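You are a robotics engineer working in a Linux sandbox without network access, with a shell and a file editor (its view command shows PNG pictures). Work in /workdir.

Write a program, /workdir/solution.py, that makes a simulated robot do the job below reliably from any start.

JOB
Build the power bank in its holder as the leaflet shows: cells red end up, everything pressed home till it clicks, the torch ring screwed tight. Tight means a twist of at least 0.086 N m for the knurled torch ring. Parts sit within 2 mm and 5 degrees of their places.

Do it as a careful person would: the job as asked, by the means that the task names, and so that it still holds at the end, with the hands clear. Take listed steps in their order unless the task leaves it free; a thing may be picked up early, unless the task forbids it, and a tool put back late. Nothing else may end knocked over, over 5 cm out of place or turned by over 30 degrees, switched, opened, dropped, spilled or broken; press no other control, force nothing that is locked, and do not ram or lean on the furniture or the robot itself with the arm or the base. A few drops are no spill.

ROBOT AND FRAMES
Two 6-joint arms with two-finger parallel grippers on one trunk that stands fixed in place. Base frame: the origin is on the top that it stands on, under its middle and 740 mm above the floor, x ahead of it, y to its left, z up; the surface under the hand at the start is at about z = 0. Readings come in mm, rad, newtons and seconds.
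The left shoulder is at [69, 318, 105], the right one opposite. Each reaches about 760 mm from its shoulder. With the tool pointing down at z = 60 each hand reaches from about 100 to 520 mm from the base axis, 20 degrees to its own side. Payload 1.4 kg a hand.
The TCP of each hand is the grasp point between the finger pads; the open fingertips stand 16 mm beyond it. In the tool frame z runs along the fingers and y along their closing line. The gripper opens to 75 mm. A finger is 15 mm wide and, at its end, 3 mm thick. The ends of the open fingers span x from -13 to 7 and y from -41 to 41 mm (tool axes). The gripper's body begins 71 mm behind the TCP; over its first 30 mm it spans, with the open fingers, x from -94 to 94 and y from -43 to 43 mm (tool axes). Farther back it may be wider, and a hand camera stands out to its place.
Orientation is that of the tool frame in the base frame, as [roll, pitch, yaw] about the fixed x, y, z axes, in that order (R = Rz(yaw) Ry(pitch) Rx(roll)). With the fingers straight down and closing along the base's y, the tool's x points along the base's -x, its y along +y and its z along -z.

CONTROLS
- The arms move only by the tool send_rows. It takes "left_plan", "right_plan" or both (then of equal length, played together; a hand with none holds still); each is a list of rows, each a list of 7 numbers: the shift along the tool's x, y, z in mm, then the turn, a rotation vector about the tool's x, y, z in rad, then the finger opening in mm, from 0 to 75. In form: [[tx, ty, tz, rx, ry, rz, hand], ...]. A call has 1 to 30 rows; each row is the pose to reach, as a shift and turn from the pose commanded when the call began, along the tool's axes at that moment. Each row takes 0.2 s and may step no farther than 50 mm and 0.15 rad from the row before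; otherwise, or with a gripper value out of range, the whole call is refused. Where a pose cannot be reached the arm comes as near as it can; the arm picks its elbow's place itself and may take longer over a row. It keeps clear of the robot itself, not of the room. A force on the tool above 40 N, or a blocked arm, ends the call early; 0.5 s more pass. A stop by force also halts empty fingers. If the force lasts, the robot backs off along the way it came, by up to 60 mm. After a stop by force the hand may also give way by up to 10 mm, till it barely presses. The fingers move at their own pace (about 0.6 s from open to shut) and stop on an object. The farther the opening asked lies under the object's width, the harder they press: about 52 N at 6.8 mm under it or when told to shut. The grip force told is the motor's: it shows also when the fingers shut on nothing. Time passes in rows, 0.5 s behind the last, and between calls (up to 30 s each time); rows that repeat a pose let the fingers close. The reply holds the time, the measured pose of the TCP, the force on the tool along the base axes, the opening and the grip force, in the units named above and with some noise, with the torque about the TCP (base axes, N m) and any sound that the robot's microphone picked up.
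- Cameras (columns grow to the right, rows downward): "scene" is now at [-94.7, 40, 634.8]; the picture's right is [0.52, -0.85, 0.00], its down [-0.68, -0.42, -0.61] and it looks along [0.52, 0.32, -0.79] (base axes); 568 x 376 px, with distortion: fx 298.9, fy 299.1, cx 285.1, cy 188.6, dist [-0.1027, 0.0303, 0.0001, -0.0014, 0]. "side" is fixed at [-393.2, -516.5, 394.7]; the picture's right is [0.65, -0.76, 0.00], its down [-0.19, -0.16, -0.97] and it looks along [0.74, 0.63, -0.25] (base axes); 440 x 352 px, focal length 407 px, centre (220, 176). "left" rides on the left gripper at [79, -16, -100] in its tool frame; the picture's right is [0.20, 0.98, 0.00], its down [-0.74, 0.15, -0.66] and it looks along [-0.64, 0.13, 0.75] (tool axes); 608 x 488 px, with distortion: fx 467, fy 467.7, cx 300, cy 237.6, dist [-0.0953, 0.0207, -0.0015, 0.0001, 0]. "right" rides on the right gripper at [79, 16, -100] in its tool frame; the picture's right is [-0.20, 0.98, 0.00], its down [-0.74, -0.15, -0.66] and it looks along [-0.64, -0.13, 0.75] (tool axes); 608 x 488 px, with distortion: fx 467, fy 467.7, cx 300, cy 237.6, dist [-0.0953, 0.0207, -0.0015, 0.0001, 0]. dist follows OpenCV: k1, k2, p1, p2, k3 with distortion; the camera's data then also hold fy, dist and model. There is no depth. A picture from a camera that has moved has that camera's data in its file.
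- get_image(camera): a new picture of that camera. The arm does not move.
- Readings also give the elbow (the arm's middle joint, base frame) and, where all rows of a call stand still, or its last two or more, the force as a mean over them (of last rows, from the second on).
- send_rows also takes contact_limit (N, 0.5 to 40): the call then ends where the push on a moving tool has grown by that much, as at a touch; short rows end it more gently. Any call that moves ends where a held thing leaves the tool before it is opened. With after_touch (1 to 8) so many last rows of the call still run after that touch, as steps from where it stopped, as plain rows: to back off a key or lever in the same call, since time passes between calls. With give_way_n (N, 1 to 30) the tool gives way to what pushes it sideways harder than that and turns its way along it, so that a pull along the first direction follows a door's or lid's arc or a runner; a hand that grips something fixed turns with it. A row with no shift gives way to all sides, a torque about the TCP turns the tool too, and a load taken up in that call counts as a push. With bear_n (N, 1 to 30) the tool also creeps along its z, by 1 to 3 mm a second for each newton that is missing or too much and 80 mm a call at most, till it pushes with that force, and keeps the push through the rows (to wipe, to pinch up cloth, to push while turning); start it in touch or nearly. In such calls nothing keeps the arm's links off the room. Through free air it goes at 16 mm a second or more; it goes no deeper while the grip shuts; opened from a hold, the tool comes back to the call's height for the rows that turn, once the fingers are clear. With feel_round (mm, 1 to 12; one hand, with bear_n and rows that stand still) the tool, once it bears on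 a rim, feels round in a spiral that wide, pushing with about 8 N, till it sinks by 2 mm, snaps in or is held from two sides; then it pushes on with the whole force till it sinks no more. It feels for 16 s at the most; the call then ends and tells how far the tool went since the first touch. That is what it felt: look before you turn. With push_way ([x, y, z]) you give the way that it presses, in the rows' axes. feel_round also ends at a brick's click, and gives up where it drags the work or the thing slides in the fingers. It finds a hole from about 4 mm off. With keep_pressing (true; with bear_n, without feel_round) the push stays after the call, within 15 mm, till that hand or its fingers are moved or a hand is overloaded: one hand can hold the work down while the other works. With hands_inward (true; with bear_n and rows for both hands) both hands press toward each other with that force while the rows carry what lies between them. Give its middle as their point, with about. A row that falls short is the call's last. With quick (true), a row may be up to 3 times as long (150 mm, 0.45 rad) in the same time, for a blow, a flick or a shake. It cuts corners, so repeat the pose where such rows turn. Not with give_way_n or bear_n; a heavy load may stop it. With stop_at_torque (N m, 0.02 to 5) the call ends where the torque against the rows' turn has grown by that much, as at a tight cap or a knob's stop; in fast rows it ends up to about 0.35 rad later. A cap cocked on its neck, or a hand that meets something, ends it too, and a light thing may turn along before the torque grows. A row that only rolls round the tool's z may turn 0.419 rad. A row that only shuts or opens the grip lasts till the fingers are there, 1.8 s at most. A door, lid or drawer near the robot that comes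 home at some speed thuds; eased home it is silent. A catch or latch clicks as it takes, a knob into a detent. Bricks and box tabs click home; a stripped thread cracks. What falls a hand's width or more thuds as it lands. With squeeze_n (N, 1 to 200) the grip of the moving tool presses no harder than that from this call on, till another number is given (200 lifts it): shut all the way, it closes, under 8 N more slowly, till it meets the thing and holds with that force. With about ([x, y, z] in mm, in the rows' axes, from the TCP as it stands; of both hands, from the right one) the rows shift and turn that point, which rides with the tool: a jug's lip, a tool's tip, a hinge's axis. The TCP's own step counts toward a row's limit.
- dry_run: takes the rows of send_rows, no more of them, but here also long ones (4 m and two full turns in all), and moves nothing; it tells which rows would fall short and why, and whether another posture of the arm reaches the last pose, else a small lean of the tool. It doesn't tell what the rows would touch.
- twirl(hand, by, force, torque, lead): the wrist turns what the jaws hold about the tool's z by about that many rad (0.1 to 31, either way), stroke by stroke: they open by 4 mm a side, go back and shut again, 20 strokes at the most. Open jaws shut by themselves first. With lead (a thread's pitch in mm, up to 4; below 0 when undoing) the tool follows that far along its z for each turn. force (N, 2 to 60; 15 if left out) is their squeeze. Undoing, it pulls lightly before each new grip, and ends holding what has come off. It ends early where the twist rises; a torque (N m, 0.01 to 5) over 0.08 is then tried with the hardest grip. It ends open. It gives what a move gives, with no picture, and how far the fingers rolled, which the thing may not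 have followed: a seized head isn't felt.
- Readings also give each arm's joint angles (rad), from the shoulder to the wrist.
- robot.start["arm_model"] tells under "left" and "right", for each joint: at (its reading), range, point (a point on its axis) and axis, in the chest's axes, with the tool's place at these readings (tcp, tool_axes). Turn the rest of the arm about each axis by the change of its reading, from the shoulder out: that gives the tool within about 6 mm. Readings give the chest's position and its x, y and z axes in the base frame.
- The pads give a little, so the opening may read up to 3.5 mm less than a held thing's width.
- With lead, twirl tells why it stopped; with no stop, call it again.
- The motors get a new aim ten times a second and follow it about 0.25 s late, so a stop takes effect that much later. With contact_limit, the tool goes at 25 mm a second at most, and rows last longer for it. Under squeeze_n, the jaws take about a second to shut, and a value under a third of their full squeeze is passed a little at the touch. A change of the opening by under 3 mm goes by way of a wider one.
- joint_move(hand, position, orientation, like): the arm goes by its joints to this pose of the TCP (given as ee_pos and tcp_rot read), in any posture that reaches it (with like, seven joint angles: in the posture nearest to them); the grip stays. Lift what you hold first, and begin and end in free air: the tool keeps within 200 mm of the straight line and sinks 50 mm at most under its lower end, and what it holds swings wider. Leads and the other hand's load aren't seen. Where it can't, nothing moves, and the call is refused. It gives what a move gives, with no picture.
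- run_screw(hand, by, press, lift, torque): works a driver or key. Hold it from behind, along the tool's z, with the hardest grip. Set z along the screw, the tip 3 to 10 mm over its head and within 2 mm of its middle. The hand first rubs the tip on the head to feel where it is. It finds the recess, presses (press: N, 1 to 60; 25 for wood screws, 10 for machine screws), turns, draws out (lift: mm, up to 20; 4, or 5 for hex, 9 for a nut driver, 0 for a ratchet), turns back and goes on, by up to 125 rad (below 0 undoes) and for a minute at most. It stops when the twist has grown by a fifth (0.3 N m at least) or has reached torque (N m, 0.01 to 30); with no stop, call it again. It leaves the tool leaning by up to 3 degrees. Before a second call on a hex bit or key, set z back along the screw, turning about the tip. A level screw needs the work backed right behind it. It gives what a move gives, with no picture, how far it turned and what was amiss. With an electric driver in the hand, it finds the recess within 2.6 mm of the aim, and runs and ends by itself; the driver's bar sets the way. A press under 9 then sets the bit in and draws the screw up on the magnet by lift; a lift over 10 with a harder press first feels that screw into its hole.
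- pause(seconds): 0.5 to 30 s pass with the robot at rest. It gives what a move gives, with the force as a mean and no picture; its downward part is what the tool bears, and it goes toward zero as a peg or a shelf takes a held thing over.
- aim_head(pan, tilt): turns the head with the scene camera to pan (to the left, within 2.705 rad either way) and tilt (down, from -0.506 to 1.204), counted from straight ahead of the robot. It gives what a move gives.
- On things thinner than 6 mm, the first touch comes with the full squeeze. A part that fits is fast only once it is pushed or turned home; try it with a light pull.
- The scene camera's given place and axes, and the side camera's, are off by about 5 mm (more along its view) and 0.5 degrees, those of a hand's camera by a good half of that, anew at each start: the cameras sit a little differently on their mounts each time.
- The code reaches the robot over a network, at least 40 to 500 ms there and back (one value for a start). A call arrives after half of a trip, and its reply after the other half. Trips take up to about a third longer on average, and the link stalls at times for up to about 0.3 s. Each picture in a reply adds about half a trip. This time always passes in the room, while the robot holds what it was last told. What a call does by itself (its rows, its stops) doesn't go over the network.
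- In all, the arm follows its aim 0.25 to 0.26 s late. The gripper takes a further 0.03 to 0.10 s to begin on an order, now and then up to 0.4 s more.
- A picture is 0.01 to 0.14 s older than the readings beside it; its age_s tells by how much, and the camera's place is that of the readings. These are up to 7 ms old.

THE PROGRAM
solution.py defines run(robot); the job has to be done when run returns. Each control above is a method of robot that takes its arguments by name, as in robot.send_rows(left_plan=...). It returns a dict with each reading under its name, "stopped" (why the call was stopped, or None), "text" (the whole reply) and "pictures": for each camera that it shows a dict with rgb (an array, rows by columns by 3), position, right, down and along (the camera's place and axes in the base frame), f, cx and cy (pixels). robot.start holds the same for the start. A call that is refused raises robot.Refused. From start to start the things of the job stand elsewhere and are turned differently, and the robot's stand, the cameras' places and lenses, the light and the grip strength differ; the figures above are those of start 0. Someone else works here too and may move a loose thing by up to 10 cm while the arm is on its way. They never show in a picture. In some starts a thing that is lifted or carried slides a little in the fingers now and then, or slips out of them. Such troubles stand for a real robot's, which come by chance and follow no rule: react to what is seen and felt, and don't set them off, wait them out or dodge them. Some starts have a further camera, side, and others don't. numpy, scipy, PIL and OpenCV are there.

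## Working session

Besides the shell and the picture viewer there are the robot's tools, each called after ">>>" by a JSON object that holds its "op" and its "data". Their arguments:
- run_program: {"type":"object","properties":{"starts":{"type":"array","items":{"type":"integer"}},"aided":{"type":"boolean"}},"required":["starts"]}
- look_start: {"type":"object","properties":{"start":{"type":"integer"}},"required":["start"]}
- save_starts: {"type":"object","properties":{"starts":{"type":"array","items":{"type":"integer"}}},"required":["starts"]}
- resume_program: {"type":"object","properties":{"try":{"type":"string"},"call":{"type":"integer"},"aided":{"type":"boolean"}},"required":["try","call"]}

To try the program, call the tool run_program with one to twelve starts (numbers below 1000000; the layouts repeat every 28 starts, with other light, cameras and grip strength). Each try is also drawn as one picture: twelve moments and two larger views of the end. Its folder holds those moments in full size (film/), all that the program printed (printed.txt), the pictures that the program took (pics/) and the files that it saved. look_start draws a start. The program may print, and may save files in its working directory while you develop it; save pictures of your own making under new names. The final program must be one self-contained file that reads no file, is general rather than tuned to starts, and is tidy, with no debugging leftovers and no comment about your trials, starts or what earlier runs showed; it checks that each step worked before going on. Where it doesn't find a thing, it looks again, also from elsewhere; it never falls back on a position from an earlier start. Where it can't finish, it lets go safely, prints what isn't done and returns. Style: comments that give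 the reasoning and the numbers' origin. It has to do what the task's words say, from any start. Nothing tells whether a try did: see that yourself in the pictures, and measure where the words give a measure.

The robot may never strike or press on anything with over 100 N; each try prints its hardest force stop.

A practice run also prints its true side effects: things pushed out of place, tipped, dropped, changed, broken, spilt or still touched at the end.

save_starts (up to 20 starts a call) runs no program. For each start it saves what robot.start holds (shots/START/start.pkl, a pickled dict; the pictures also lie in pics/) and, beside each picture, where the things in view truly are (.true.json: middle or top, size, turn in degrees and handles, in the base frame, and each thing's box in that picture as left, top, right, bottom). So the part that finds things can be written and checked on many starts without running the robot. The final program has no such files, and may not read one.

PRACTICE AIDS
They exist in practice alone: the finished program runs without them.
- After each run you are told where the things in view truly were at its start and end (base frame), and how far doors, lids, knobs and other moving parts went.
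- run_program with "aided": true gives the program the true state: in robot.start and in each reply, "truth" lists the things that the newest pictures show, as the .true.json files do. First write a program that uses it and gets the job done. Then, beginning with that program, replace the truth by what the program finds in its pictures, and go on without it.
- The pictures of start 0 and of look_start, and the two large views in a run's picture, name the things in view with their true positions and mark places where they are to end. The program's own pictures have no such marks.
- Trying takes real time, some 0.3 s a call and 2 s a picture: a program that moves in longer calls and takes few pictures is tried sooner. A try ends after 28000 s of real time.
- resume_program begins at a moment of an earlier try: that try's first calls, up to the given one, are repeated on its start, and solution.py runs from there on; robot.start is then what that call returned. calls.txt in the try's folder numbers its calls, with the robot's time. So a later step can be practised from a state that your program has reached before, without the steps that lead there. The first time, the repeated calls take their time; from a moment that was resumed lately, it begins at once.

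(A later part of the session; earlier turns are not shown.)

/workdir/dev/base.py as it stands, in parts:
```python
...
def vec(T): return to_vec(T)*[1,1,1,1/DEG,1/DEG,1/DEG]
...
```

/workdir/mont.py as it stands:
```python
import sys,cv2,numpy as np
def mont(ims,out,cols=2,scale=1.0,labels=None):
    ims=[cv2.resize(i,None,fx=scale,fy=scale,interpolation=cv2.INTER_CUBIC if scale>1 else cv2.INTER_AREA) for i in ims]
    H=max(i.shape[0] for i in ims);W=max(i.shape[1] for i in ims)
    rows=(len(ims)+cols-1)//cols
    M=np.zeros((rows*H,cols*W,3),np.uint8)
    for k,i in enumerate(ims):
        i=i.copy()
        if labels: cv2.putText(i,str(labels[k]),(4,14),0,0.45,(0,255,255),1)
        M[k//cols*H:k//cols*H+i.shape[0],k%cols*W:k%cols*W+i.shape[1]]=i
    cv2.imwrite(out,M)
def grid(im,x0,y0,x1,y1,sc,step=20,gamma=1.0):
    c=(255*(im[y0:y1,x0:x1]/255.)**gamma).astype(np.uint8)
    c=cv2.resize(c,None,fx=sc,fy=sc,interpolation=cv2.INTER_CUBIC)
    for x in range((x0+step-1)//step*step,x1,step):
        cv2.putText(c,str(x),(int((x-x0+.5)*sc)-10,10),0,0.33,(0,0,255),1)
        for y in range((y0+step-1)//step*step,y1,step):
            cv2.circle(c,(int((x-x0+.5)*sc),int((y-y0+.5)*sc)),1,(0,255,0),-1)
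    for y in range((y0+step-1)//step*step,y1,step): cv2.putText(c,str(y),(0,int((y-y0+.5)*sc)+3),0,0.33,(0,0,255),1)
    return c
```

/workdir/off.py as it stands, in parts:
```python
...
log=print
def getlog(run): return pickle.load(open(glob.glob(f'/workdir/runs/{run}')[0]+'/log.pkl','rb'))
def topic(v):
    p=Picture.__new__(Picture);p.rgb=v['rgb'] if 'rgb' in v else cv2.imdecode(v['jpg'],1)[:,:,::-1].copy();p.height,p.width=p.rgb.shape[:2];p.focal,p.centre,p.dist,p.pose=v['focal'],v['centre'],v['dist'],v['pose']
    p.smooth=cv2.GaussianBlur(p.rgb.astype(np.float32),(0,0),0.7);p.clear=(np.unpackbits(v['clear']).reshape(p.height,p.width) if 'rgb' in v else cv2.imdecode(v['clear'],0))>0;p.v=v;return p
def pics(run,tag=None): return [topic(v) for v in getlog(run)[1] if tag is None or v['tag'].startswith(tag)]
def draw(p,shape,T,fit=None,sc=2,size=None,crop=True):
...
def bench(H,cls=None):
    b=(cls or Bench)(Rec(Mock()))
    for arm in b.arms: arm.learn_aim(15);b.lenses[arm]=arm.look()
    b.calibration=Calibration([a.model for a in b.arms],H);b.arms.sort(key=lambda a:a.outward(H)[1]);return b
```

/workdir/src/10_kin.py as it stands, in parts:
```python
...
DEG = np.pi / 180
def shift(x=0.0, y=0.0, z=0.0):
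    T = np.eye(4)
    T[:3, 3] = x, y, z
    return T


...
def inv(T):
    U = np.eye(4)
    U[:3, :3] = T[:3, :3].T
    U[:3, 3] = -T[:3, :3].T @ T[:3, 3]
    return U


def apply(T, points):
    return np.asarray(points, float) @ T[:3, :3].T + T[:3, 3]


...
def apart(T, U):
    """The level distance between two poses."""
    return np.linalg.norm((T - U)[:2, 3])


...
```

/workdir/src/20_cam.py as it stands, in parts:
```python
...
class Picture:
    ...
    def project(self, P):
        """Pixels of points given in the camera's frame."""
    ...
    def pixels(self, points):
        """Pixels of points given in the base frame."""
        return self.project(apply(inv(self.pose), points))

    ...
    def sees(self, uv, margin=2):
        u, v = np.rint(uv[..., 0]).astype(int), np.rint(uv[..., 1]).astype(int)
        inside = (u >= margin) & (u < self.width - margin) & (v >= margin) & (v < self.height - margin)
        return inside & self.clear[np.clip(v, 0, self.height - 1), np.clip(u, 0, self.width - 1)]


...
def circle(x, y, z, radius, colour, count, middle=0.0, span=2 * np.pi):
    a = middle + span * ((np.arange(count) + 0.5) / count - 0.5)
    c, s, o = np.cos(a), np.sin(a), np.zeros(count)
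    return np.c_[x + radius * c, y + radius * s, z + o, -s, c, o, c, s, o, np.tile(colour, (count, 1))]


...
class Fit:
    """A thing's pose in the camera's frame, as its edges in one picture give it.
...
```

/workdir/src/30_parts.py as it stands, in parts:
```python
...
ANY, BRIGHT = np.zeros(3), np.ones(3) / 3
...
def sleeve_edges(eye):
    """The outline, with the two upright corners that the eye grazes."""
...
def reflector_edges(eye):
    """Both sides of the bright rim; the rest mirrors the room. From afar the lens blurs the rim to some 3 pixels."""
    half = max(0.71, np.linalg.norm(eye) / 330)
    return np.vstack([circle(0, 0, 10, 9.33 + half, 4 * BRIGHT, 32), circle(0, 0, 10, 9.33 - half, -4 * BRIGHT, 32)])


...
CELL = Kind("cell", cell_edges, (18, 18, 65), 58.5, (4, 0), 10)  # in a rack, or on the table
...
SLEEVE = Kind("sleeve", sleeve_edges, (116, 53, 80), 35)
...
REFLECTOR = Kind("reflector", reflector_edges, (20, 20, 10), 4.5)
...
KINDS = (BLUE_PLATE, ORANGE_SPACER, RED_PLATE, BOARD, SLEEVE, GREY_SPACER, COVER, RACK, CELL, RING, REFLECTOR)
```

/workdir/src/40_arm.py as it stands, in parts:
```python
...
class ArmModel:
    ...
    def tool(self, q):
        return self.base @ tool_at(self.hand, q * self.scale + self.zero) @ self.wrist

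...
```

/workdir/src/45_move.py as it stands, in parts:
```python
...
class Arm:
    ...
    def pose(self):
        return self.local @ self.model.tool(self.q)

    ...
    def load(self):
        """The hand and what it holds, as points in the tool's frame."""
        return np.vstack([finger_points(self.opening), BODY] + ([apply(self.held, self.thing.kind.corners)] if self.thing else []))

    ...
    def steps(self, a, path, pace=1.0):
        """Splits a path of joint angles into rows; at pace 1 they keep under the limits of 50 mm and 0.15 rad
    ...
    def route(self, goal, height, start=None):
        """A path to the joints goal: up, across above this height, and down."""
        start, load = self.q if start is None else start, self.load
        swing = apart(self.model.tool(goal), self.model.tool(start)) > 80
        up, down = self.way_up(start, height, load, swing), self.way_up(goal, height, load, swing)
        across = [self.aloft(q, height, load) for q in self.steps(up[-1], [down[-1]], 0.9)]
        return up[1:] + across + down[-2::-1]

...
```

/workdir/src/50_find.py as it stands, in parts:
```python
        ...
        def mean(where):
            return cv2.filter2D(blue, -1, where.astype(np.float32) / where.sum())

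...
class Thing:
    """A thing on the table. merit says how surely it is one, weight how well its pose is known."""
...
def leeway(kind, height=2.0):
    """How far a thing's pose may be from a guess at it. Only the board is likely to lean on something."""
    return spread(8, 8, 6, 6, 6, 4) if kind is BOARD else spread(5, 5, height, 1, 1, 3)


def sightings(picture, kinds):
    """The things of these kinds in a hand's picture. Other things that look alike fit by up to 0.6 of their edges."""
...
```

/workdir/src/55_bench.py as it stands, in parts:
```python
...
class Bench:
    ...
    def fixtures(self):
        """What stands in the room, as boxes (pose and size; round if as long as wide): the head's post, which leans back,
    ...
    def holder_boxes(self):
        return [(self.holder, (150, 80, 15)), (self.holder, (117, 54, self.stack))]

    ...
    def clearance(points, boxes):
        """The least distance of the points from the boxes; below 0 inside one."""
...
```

```bash
cd /workdir && python3 - <<'E'
import pickle,numpy as np
from off import *
L,V=pickle.load(open('runs/025_start3/log.pkl','rb'))
last=None
for l in L:
    if l[1]=='get_image':
        t=[(t['name'][:12],t['centre'],t.get('tilt')) for t in l[3].get('truth',[]) if 'sleeve' in t['name'] or 'housing' in t['name'] or ('lithium' in t['name'] and (np.hypot(t['centre'][0]-367,t['centre'][1]-142)<5 or t['tilt']>10))]
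        if t and t!=last: print(l[0],t); last=t
E
cat runs/025_start3/printed.txt | tail -20
```

```text
4 [('lithium cell', [367.0, 142.0, 33.0], 0)]
259 [('lithium cell', [398.0, 192.0, 9.0], 90)]
(kind, goals)
  File "solution.py", line 1539, in fetch
    self.make_way(thing, goals)
    ~~~~~~~~~~~~~^^^^^^^^^^^^^^
  File "solution.py", line 1524, in make_way
    raise Trouble(f"the {thing.kind.name} cannot be gripped where it lies")
sol.Trouble: the reflector cannot be gripped where it lies
```

View /workdir/runs/025_start3/film.png

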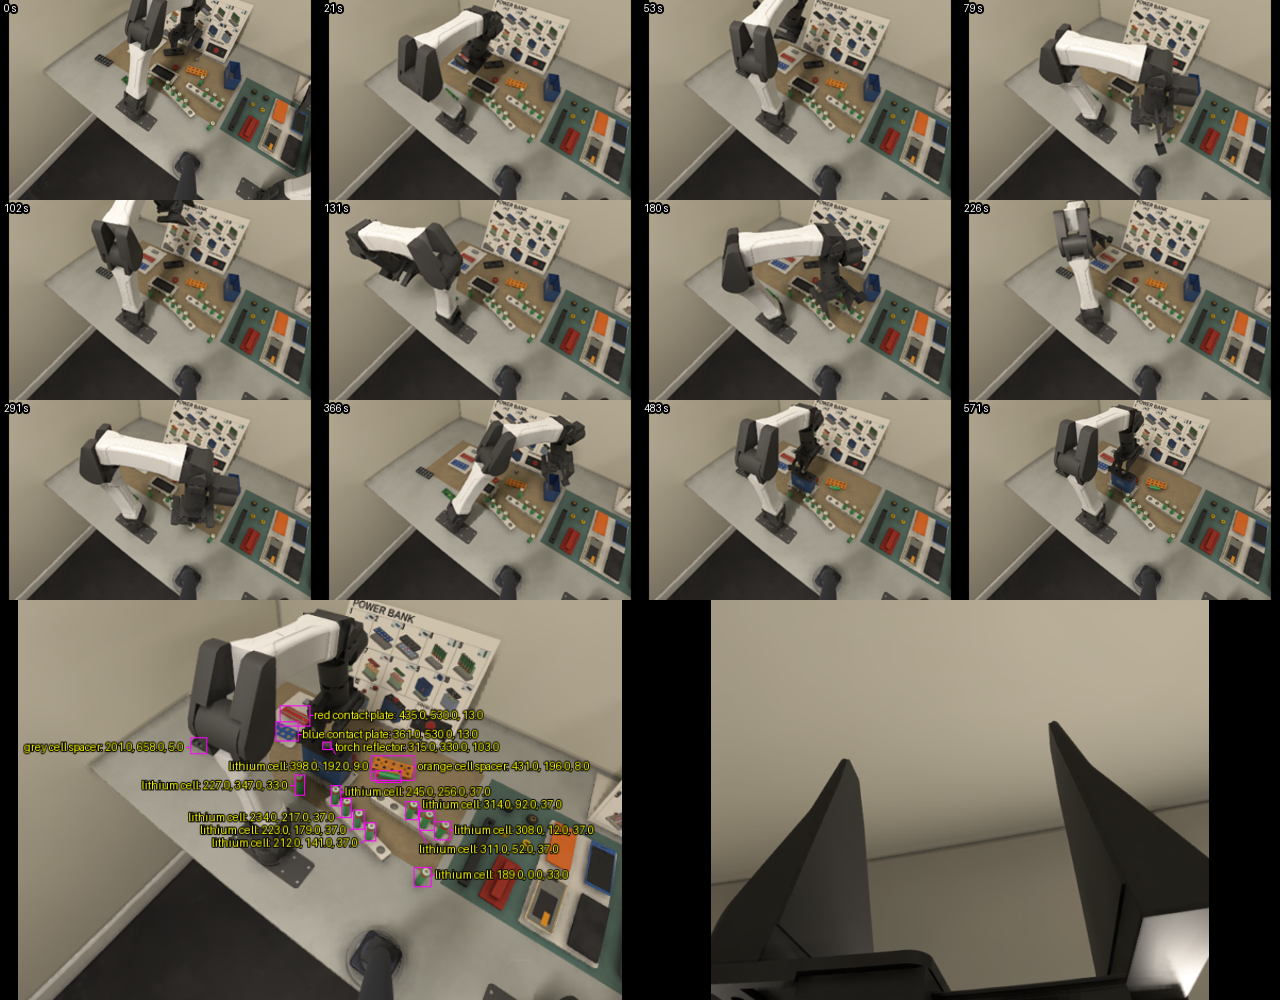

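```bash
cd /workdir && python3 - <<'E'
import pickle,numpy as np
from off import *
L,V=pickle.load(open('runs/025_start3/log.pkl','rb'))
print([(i,v['tag'][:4],v['n']) for i,v in enumerate(V) if v['n']<280])
for l in L[238:262]:
    r=l[3]
    print(l[0],l[1],r.get('clock'),r.get('left_ee_pos'),r.get('left_tcp_rot'),r.get('left_grip_width'))
E
```

```text
[(0, 'hold', 13), (1, 'hold', 16), (2, 'hold', 19), (3, 'hold', 22), (4, 'hold', 25), (5, 'hold', 28), (6, 'hold', 31), (7, 'hold', 34), (8, 'surv', 37), (9, 'surv', 40), (10, 'surv', 43), (11, 'surv', 46), (12, 'surv', 49), (13, 'surv', 53), (14, 'surv', 56), (15, 'surv', 59), (16, 'surv', 62), (17, 'surv', 65), (18, 'surv', 68), (19, 'surv', 71), (20, 'surv', 74), (21, 'surv', 77), (22, 'surv', 80), (23, 'surv', 83), (24, 'surv', 86), (25, 'surv', 89), (26, 'surv', 92), (27, 'surv', 95), (28, 'surv', 98), (29, 'surv', 102), (30, 'surv', 105), (31, 'surv', 108), (32, 'surv', 111), (33, 'surv', 114), (34, 'surv', 117), (35, 'surv', 120), (36, 'surv', 124), (37, 'surv', 127), (38, 'surv', 130), (39, 'surv', 133), (40, 'surv', 136), (41, 'surv', 139), (42, 'surv', 142), (43, 'surv', 145), (44, 'surv', 148), (45, 'surv', 151), (46, 'surv', 154), (47, 'slee', 158), (48, 'surv', 161), (49, 'surv', 165), (50, 'surv', 168), (51, 'surv', 172), (52, 'surv', 176), (53, 'surv', 179), (54, 'surv', 182), (55, 'surv', 185), (56, 'surv', 188), (57, 'surv', 191), (58, 'surv', 195), (59, 'surv', 198), (60, 'surv', 201), (61, 'surv', 204), (62, 'surv', 207), (63, 'surv', 210), (64, 'surv', 213), (65, 'surv', 216), (66, 'surv', 219), (67, 'surv', 222), (68, 'surv', 225), (69, 'surv', 228), (70, 'surv', 231), (71, 'surv', 234), (72, 'surv', 237), (73, 'surv', 240), (74, 'slee', 245), (75, 'slee', 249), (76, 'slee', 256), (77, 'slee', 259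), (78, 'fix', 259), (79, 'slee', 262), (80, 'fix', 262), (81, 'slee', 268), (82, 'fix', 268), (83, 'fix', 276), (84, 'slee', 276)]
239 send_rows 357.8 [47.5, 535.6, 187.5] [3.14, -0.387, 0.503] 75.1
240 get_image None None None None
241 dry_run None None None None
242 dry_run None None None None
243 send_rows 366.1 [450.4, 38.6, 125.9] [-2.885, 0.089, -2.723] 75.1
244 send_rows 367.7 [474.3, 24.3, 123.5] [-2.882, 0.093, -2.719] 75.1
245 get_image None None None None
246 dry_run None None None None
247 dry_run None None None None
248 send_rows 371.5 [494.9, 35.2, 107.7] [-2.869, 0.089, -2.71] 75.1
249 get_image None None None None
250 send_rows 374.5 [489.1, 36.1, 48.1] [-2.88, 0.087, -2.712] 75.1
251 send_rows 376.1 [492.2, 33.4, 50.7] [-2.859, 0.089, -2.714] 75.1
252 send_rows 377.7 [493.5, 33.6, 50.8] [-2.855, 0.093, -2.712] 75.1
253 send_rows 379.3 [494.9, 33.6, 51.3] [-2.85, 0.096, -2.711] 75.1
254 send_rows 380.8 [495.6, 33.6, 52.1] [-2.852, 0.098, -2.713] 52.5
255 send_rows 382.8 [493.3, 34.8, 72.4] [-2.864, 0.087, -2.714] 52.5
256 get_image None None None None
257 dry_run None None None None
258 send_rows 388.8 [233.3, 251.8, 144.9] [-3.124, 0.141, -1.604] 52.5
259 get_image None None None None
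260 send_rows 391.5 [311.4, 322.2, 140.8] [3.061, 0.129, -1.616] 52.5
261 send_rows 393.1 [312.6, 319.9, 133.4] [3.081, 0.133, -1.618] 52.5
262 get_image None None None None
```

```bash
cd /workdir && python3 - <<'E'
import pickle,numpy as np
from off import *
L,V=pickle.load(open('runs/025_start3/log.pkl','rb'))
ims=[];lab=[]
for i,v in enumerate(V[:80]):
    p=topic(v)
    uv=p.pixels(np.array([[375.,150,30]]))
    if p.sees(uv,20)[0]:
        u,w=uv[0].astype(int)
        im=np.pad(p.rgb,((110,110),(110,110),(0,0)))[w:w+220,u:u+220][::-1,::-1,::-1].copy()
        ims.append(im);lab.append(f"{i} #{v['n']}")
mont(ims,'v/a.png',6,1,lab)
E
```

```text
(no output)
```

View /workdir/v/a.png

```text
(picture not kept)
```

```bash
cd /workdir && python3 - <<'E'
from off import *
L,V=pickle.load(open('runs/025_start3/log.pkl','rb'))
H,th=pickle.load(open('runs/025_start3/things.pkl','rb'))
b=bench(H,Job);arm=[a for a in b.arms if a.hand=='left'][0]
v=V[76];arm.q=v['q'];arm.thing=Thing(SLEEVE,np.eye(4));arm.held=v['mount']@v['fit'];arm.opening=0
print('model vs calibrated',vec(arm.model.tool(v['q'])),vec(v['pose']@inv(v['mount'])))
path=arm.route(V[77]['q'],95)
for q in arm.steps(arm.q,path):
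    T=arm.model.tool(q);P=apply(T@arm.held,SLEEVE.corners)
    print(q/DEG,(T@arm.held)[:3,3],round(P[:,2].min(),1),round(Bench.clearance(apply(T,arm.load),[(shift(367,142),CELL.size)]),1))
E
grep -n "^258\|^ *258" runs/025_start3/calls.txt | cut -c1-300; grep errors runs/025_start3/log.txt
```

```text
model vs calibrated [492.99  33.98  72.29 -35.06 166.76 -21.63] [515.1   31.03  78.47 -37.45 161.1  -24.41]
[-25.69  50.55 -49.37 -16.58  -6.35  50.29] [495.61  20.77  43.42] 32.3 120.3
[-25.69  54.16 -61.08  -8.5   -6.35  50.29] [495.61  20.77  64.31] 53.2 127.2
[-25.7   54.35 -66.27  -5.49  -6.31  50.29] [497.18  20.05  85.51] 75.1 129.7
[-25.73  47.49 -57.35 -11.55  -6.23  50.29] [500.3   18.62 106.18] 97.3 135.8
[-25.73  47.49 -57.35 -11.55  -6.23  50.29] [500.3   18.62 106.18] 97.3 135.8
[-25.73  47.49 -57.35 -11.55  -6.23  50.29] [500.3   18.62 106.18] 97.3 135.8
[-25.35  37.76 -41.13 -18.01  -6.37  49.94] [480.83  31.28 109.65] 100.7 117.4
[-24.97  28.04 -24.9  -24.47  -6.51  49.59] [454.21  46.93 106.18] 97.3 93.1
[-24.49  21.42 -15.73 -26.96  -6.68  49.13] [432.08  60.93 107.85] 98.9 74.6
[-24.    14.79  -6.56 -29.45  -6.86  48.67] [408.12  75.25 106.18] 97.3 54.5
[-22.54  11.12  -3.34 -27.08  -5.38  53.54] [394.    95.29 109.58] 99.5 41.6
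[-21.08   7.44  -0.11 -24.71  -3.9   58.4 ] [379.13 114.79 112.04] 101.3 39.0
[-19.62   3.77   3.11 -22.34  -2.41  63.27] [363.57 133.74 113.54] 102.6 43.5
[-18.17   0.09   6.34 -19.96  -0.93  68.13] [347.37 152.1  114.07] 103.3 50.1
[-16.71  -3.58   9.56 -17.59   0.55  73.  ] [330.59 169.88 113.64] 103.5 54.2
[-15.25  -7.26  12.79 -15.22   2.03  77.86] [313.28 187.05 112.26] 103.0 62.3
[-13.79 -10.93  16.02 -12.85   3.52  82.73] [295.49 203.6  109.95] 101.9 73.9
[-12.33 -14.61  19.24 -10.47   5.    87.59] [277.27 219.51 106.75] 100.3 85.9
[-10.87 -18.29  22.47  -8.1    6.48  92.46] [258.69 234.78 102.7 ] 97.9 96.5
[ -9.42 -21.96  25.69  -5.73   7.96  97.33] [239.8  249.37  97.85] 95.0 110.3
[ -9.42 -21.96  25.69  -5.73   7.96  97.33] [239.8  249.37  97.85] 95.0 110.3
[ -9.42 -21.96  25.69  -5.73   7.96  97.33] [239.8  249.37  97.85] 95.0 110.3
[ -9.44 -21.3   26.22  -4.92   8.08  97.35] [233.32 250.85  93.39] 91.8 114.8
258:258 388.8 s send_rows
errors left [-0.9  0.  -0.7 -0.1  0.3  0.   0.3 -0.3 -0.6 -2.8  0.9  0.8  0.2  0.6  0.4 -0.5 -0.9 -0.1 -0.2 -0.5 -0.1  0.2 -0.2 -0.5  1.6  0.6 -0.6  0.3  0.2  0.5] [333.91 331.84   0.     0.     0.    90.89]
```

```bash
cd /workdir && cat > t17.py <<'E'
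from off import *
L,V=pickle.load(open('runs/025_start3/log.pkl','rb'))
S=V[74]['pose']@V[74]['fit']
ims=[];lab=[]
for i,v in enumerate(V[:75]):
    p=topic(v)
    uv=p.pixels(apply(S,SLEEVE.corners))
    if p.sees(uv,2).mean()>0.4 and i>7:
        f=Fit(p,sleeve_edges,inv(p.pose)@S,leeway(SLEEVE),(20,14,10,6,3,2))
        s=list(sightings(p,[SLEEVE]))
        whole=f.count/len(sleeve_edges(inv(f.pose)[:3,3]))
        print(i,round(p.sees(uv,2).mean(),2),round(f.share,2),round(whole,2),vec(p.pose@f.pose),[(t.pose[:2,3],round(t.merit,2)) for t in s])
        ims.append(draw(p,sleeve_edges,f.pose,f,size=420,crop=False));lab.append(str(i))
mont(ims[:9],'v/a.png',3,1,lab[:9])
E
python3 t17.py
```

```text
10 0.79 0.91 0.64 [514.31  32.98  -2.47  -1.22  -0.48  24.61] [(array([514.43,  32.92]), np.float64(0.82))]
11 0.93 0.78 0.7 [514.05  34.19  -3.96   1.65   1.18  24.41] [(array([514.2 ,  34.13]), np.float64(0.74))]
17 0.62 1.0 0.7 [513.37  34.36   0.87  -0.32   0.77  24.29] [(array([513.65,  34.4 ]), np.float64(0.9))]
31 0.86 0.85 0.72 [512.6   34.21  -1.68   0.95   1.07  24.3 ] [(array([512.73,  34.01]), np.float64(0.84))]
32 0.95 0.94 0.77 [513.92  37.19   0.82  -1.07  -0.17  24.46] [(array([514.05,  37.25]), np.float64(0.87))]
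33 0.45 0.96 0.44 [514.44  34.82   1.03  -1.74  -0.89  24.37] []
37 0.55 0.89 0.45 [514.16  35.25   1.09   0.13   0.05  24.44] [(array([329.31,  83.88]), np.float64(0.73))]
55 0.86 0.88 0.66 [514.07  33.43  -2.37  -1.41  -0.56  24.66] [(array([514.17,  33.44]), np.float64(0.81))]
56 0.95 0.83 0.81 [514.5   34.57  -2.05  -0.44   0.02  24.17] [(array([514.92,  34.33]), np.float64(0.86))]
62 0.62 1.0 0.68 [514.32  35.06   1.18  -0.31   0.79  24.34] [(array([514.46,  35.14]), np.float64(0.89))]
74 0.9 0.99 0.73 [516.76  34.15   2.31  -0.93   0.9   24.66] [(array([516.82,  34.17]), np.float64(0.9))]
```

View /workdir/v/a.png

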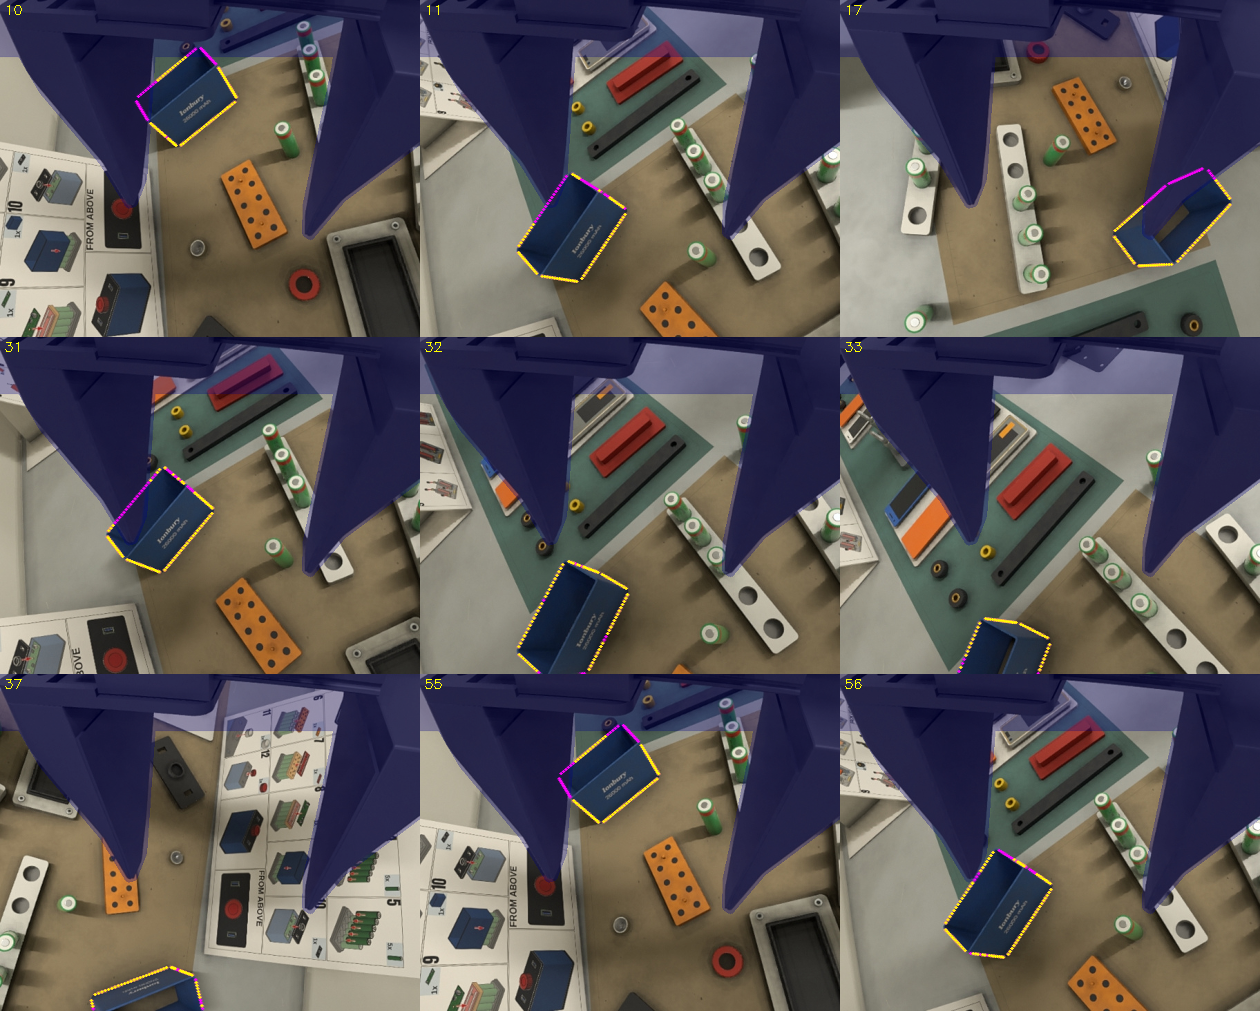

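```bash
cd /workdir && cat > t18.py <<'E'
from off import *
ims=[];lab=[]
for r in ('025_start0','025_start3'):
  for p in pics(r,'reflector'):
    v=p.v
    uv=p.project(apply(v['fit'],[(0,0,6)]))[0].astype(int);h=int(467*19/np.linalg.norm(v['fit'][:3,3]))
    im=np.pad(p.rgb,((h,h),(h,h),(0,0)))[uv[1]:uv[1]+2*h,uv[0]:uv[0]+2*h,::-1]
    sc=320/(2*h);im=cv2.resize(im,(320,320),interpolation=cv2.INTER_CUBIC)
    for u in p.project(apply(v['fit'],reflector_edges(inv(v['fit'])[:3,3])[:,:3])): cv2.circle(im,tuple(np.rint(((u-uv+h+.5)*sc-.5)*16).astype(int).tolist()),16,(255,0,255),-1,cv2.LINE_AA,4)
    ims.append(im[::-1,::-1].copy());lab.append(f"{r[-1]} #{v['n']} w{v['width']}")
mont(ims[:16],'v/a.png',4,1,lab[:16])
E
python3 t18.py; sed -n 1,200p src/20_cam.py | sed -n '/^class Fit/,$p'
```

```text
class Fit:
    """A thing's pose in the camera's frame, as its edges in one picture give it.

    shape(eye) lists the edges; prior is the inverse covariance of the guess, in the thing's axes.
    info is the same for what the picture alone tells, share the part of the edge points in sight that fit."""

    def __init__(self, picture, shape, guess, prior, reaches=(8, 5, 3, 2), start=None):
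        T = guess if start is None else start
        self.share, self.count, self.info, self.pull = 0.0, 0, np.zeros((6, 6)), np.zeros(6)
        for reach in reaches:
            points, normal, place, in_sight = find_edges(picture, shape(inv(T)[:3, 3]), T, reach)
            if len(points) < 6:
                self.share, self.count = 0.0, 0
                break
            for width in (reach, 0.7 * reach, 0.5 * reach, 0.5 * reach):
                P = apply(T, points)
                uv = picture.project(P)
                miss = place - (uv * normal).sum(1)
                # What a millimetre along each of the thing's axes does to the point, across its edge.
                slope = np.stack([((picture.project(P + 0.01 * T[:3, k]) - uv) * normal).sum(1) * 100
                                  for k in range(3)], 1)
                J = np.c_[slope, np.cross(points, slope)]
                weight = np.clip(1 - (miss / (width + 0.3)) ** 2, 0, 1) ** 2 / EDGE_NOISE ** 2
                self.info, self.pull = (J.T * weight) @ J, J.T @ (weight * miss)
                step = np.linalg.solve(self.info + prior, self.pull + prior @ to_vec(inv(T) @ guess))
                self.pull = self.pull - self.info @ step
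                T = T @ from_vec(step)
            fits = abs(miss) < 0.9
            self.count, self.share = int(fits.sum()), fits.sum() / in_sight
            self.points, self.normal, self.place = points[fits], normal[fits], place[fits]
        self.pose = T


def spread(*sigmas):
    """The inverse covariance for these standard deviations: three in mm, three in degrees."""
    return np.diag(1 / (np.array(sigmas) * [1, 1, 1, DEG, DEG, DEG]) ** 2)
```

View /workdir/v/a.png

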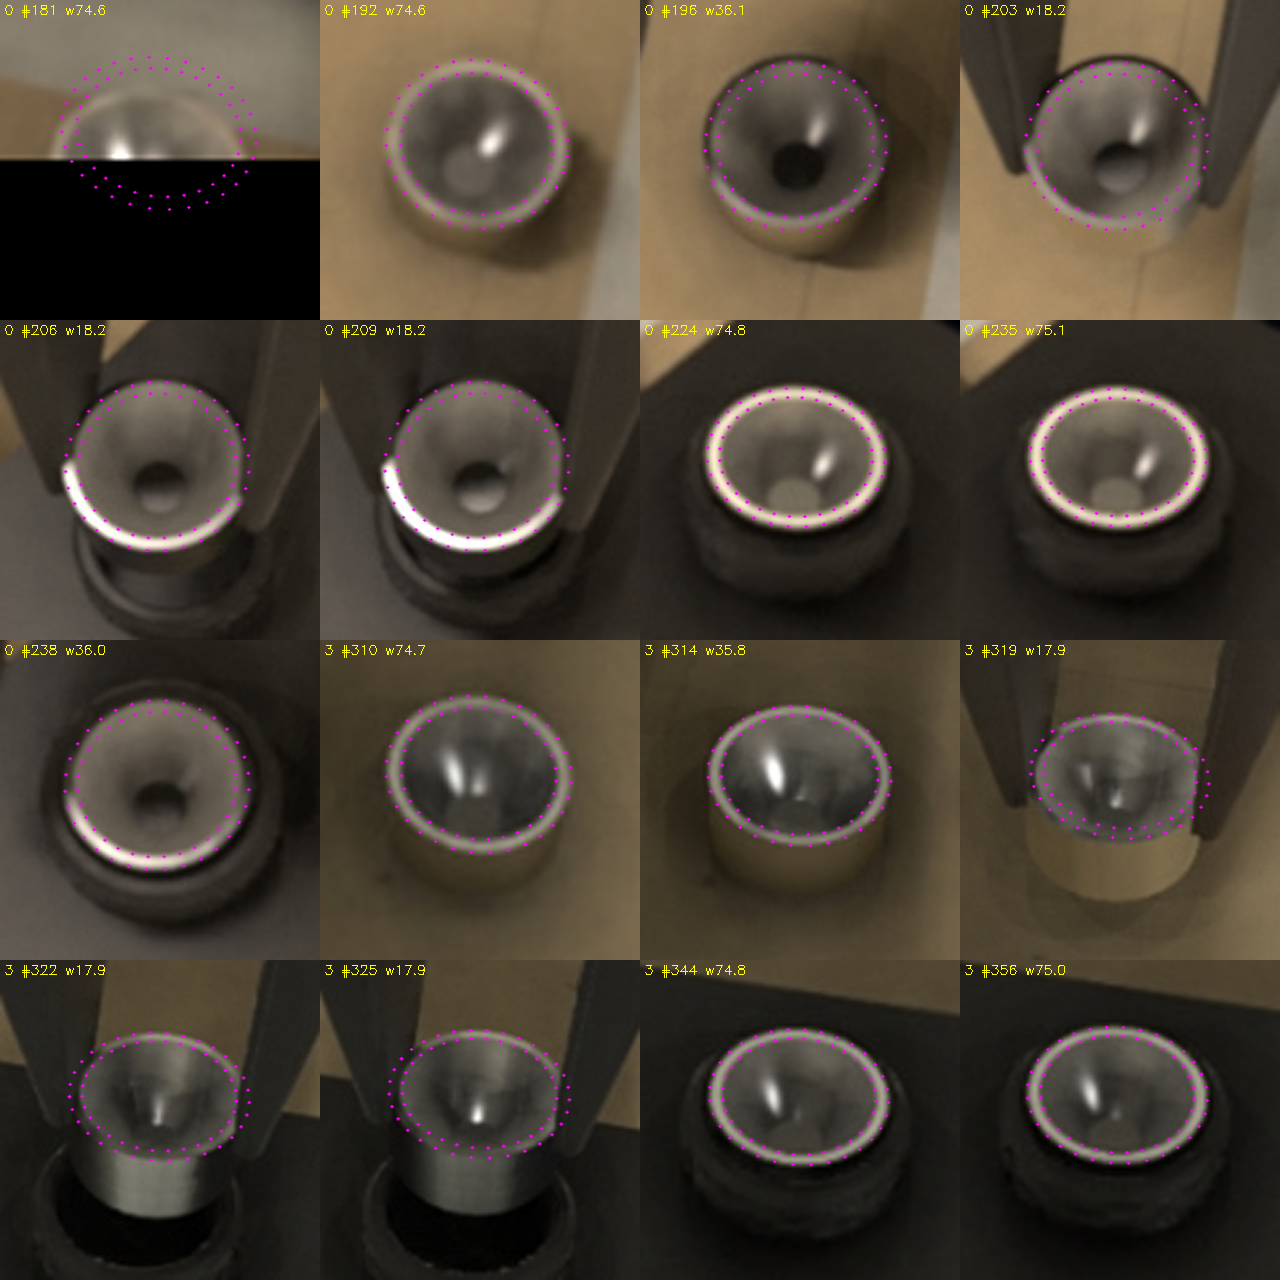

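```bash
cd /workdir && sed -n '/^def find_edges/,/^class Fit/p' src/20_cam.py; cat > t19.py <<'E'
from off import *
def sh(eye): return np.vstack([circle(0,0,10,10.0,ANY,32),circle(0,0,10,8.62,ANY,32)])
for r in ('025_start0','025_start3'):
  for p in pics(r,'reflector'):
    v=p.v;d=np.linalg.norm(v['fit'][:3,3])
    out=[]
    for s in (reflector_edges,sh):
        pr=leeway(REFLECTOR)
        f=max((Fit(p,s,v['fit'],pr,re,v['fit']@shift(x,y)) for re in ((4,3,2),) for x in (-1,0,1) for y in(-1,0,1)),key=lambda f:f.count)
        g=Fit(p,s,v['fit'],pr,(8,5,3,2),v['fit']@shift(1,1))
        out.append(f"{f.share:.2f} {f.count} {vec(inv(v['fit'])@f.pose)[:3]} | {g.share:.2f} {vec(inv(v['fit'])@g.pose)[:3]}")
    print(r[-1],v['n'],round(d),*out,sep='   ')
E
python3 t19.py
```

```text
def find_edges(picture, edges, T, reach):
    """Looks across each edge point, reach pixels either way. T takes the points to the camera's frame.

    Gives the points that were found, the picture's normal at each, the place along it where the
    edge lies, and the number of points in sight."""
    P = apply(T, edges[:, :3])
    uv = picture.project(P)
    way = picture.project(P + 0.2 * edges[:, 3:6] @ T[:3, :3].T) - uv
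    out = picture.project(P + 0.2 * edges[:, 6:9] @ T[:3, :3].T) - uv
    normal = np.c_[-way[:, 1], way[:, 0]] / (np.linalg.norm(way, axis=1, keepdims=True) + 1e-9)
    normal *= np.where((normal * out).sum(1) < 0, -1, 1)[:, None]
    seen = picture.sees(uv, 4) & (P[:, 2] > 30)
    edges, uv, normal = edges[seen], uv[seen], normal[seen]
    if not len(edges):
        return edges[:, :3], normal, np.zeros(0), 0
    steps = np.arange(-np.ceil(reach) - 2, np.ceil(reach) + 2.1, 0.5)
    across = uv[:, None] + steps[:, None] * normal[:, None]
    rgb = sample(picture.smooth, across)
    # The place of an edge comes from the plain values, as the lens blurs those evenly; its kind from the logarithms.
    slope = np.linalg.norm(rgb[:, 2:] - rgb[:, :-2], axis=2)
    before, here, after = slope[:, 2:-4], slope[:, 3:-3], slope[:, 4:-2]
    log = np.log(rgb + 12)
    fall = log[:, :-8] - log[:, 8:]
    score = np.where(edges[:, 9:].any(1)[:, None], (fall * edges[:, None, 9:]).sum(2), 3 * np.linalg.norm(fall, axis=2))
    at = steps[4:-4] + 0.25 * (after - before) / np.maximum(2 * here - before - after, 1e-3)
    good = (here >= before) & (here > after) & (here > 2) & (score > 0.3) & picture.sees(across[:, 4:-4])
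    merit = np.where(good, np.minimum(score, 1.2) * here ** 0.25 * (1 - 0.5 * (steps[4:-4] / (reach + 1)) ** 2), 0)
    best = merit.argmax(1)
    found = good.any(1)
    place = (uv * normal).sum(1) + at[np.arange(len(at)), best]
    return edges[found, :3], normal[found], place[found], len(edges)


class Fit:
0   181   257   0.62 16 [-3.45  0.34 -1.23] | 0.62 [-3.66  0.34 -1.1 ]   0.69 18 [-3.93  0.25 -0.74] | 0.69 [-3.92  0.23 -0.73]
0   192   270   0.98 63 [ 0.02  0.28 -0.57] | 0.98 [ 0.02  0.25 -0.52]   0.98 63 [0.01 0.01 0.01] | 0.91 [ 0.05  0.05 -0.28]
0   196   167   0.62 40 [ 0.36 -0.11 -0.86] | 0.61 [ 0.23 -0.11 -0.67]   0.66 42 [-0.64  0.06  0.99] | 0.92 [-1.89 -0.8   6.48]
0   203   150   0.70 31 [ 0.46  0.36 -0.77] | 0.70 [ 0.53  0.37 -0.89]   0.76 34 [ 0.5   0.32 -0.89] | 0.52 [ 2.78  1.04 -2.76]
0   206   149   0.77 33 [ 0.01  0.1  -0.09] | 0.74 [-0.09  0.04  0.12]   0.77 33 [-0.11  0.08  0.22] | 0.74 [-0.21  0.02  0.42]
0   209   149   0.72 31 [-0.16 -0.03  0.28] | 0.72 [-0.16 -0.03  0.29]   0.74 32 [-0.22 -0.02  0.49] | 0.37 [ 0.53  1.12 -0.01]
0   224   195   1.00 64 [ 0.11 -0.01 -0.12] | 1.00 [ 0.01 -0.01 -0.  ]   1.00 64 [-0.08 -0.04  0.12] | 1.00 [-0.22 -0.04  0.29]
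0   235   193   1.00 64 [-0.03 -0.01  0.04] | 1.00 [0.   0.   0.01]   1.00 64 [-0.24 -0.03  0.31] | 1.00 [-0.33 -0.05  0.44]
0   238   162   0.66 42 [ 0.01  0.08 -0.44] | 0.62 [-0.06  0.03 -0.27]   0.80 51 [-2.54 -0.94  8.17] | 0.64 [-0.18  0.05  0.03]
3   310   267   0.98 63 [ 0.2   0.01 -0.26] | 0.97 [ 0.21  0.01 -0.3 ]   0.97 62 [-0.03 -0.    0.1 ] | 0.94 [-0.05 -0.    0.15]
3   314   165   1.00 64 [ 0.16  0.01 -0.15] | 0.98 [ 0.14  0.02 -0.13]   1.00 64 [-0.18 -0.03  0.23] | 0.98 [-0.15 -0.02  0.2 ]
3   319   150   0.71 29 [ 1.78  0.28 -1.54] | 0.62 [ 1.22  0.24 -1.09]   0.80 32 [-0.56 -0.04  0.44] | 0.48 [ 2.93  2.27 -1.53]
3   322   147   0.72 28 [-0.33 -0.02  0.29] | 0.67 [ 1.39  0.12 -1.23]   0.90 35 [-0.88 -0.06  0.81] | 0.90 [-1.   -0.07  0.92]
3   325   147   0.79 30 [-0.3  -0.03  0.27] | 0.76 [-0.45 -0.03  0.43]   0.92 36 [-0.94 -0.06  0.85] | 0.67 [ 2.5   0.56 -2.21]
3   344   195   1.00 64 [ 0.03 -0.   -0.04] | 1.00 [ 0.01 -0.   -0.01]   1.00 64 [-0.17 -0.03  0.19] | 0.98 [-0.23 -0.05  0.26]
3   356   194   1.00 64 [ 0.02 -0.   -0.02] | 1.00 [ 0.03 -0.   -0.03]   1.00 64 [-0.27 -0.03  0.31] | 1.00 [-0.2  -0.03  0.24]
3   359   157   0.98 63 [-0.03  0.01  0.03] | 0.98 [-0.07 -0.01  0.06]   1.00 64 [-0.26 -0.03  0.29] | 0.98 [-0.27 -0.02  0.29]
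```

```bash
cd /workdir && cat > t20.py <<'E'
from off import *
import sys,multiprocessing as mp
def one(r):
    H,th=pickle.load(open(f'runs/{r}/things.pkl','rb'));b=bench(H);out=[]
    for i,v in enumerate(getlog(r)[1]):
        if v['tag']!='survey' or i>46: continue
        p=topic(v)
        for t in sightings(p,KINDS):
            if b.clearance([t.pose[:3, 3] * (1, 1, 0) + (0, 0, 7)], b.fixtures() + b.holder_boxes()) >= 0: out.append((i,t.kind.name,t.pose,t.merit,t.weight))
    return r,out
R=['025_start0','025_start3','025_start4','023_start0','023_start27','023_start3']
res=dict(mp.Pool(3).map(one,R));pickle.dump(res,open('sight.pkl','wb'))
for r,out in res.items():
    print(r,len({o[0] for o in out}))
    for k in KINDS:
        cl=[]
        for i,n,T,m,w in out:
            if n!=k.name: continue
            c=next((c for c in cl if apart(c[0],T)<16+k.size[0]/6),None)
            if c: c[1].append((i,m))
            else: cl.append((T,[(i,m)]))
        cl.sort(key=lambda c:-max(m for _,m in c[1]))
        if len(cl)!=k.count or max(c[1][0][0] for c in cl)>26 or max(m for _,m in cl[-1][1])<.8: print('  ',k.name,' '.join(f"({c[0][0,3]:.0f},{c[0][1,3]:.0f})#{c[1][0][0]}x{len(c[1])}:{max(m for _,m in c[1]):.2f}" for c in cl))
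E
time python3 t20.py
```

```text
025_start0 18
025_start3 37
   sleeve (514,33)#10x5:0.90 (372,531)#43x1:0.79 (329,84)#37x1:0.73
   rack (339,93)#11x11:0.87 (248,178)#14x5:0.78 (344,173)#18x1:0.59
025_start4 19
   sleeve (597,-16)#9x2:1.00 (333,87)#16x1:0.75 (333,144)#16x1:0.67 (202,47)#13x1:0.66
023_start0 17
   cover (502,410)#9x4:0.92 (305,-265)#11x1:0.62
023_start27 16
   sleeve (551,-396)#21x3:0.88 (396,50)#16x2:0.72 (332,270)#12x1:0.68
   cover (445,-115)#14x4:0.95 (392,65)#18x1:0.64
   rack (254,-301)#14x1:0.86 (340,-334)#27x1:0.75
   reflector (128,-387)#24x2:0.75
023_start3 20
   cover (498,386)#9x4:0.94 (340,133)#12x1:0.63
   rack (339,93)#11x6:0.88 (244,177)#18x1:0.63
real	1m53.183s
user	3m7.360s
sys	0m6.327s
```

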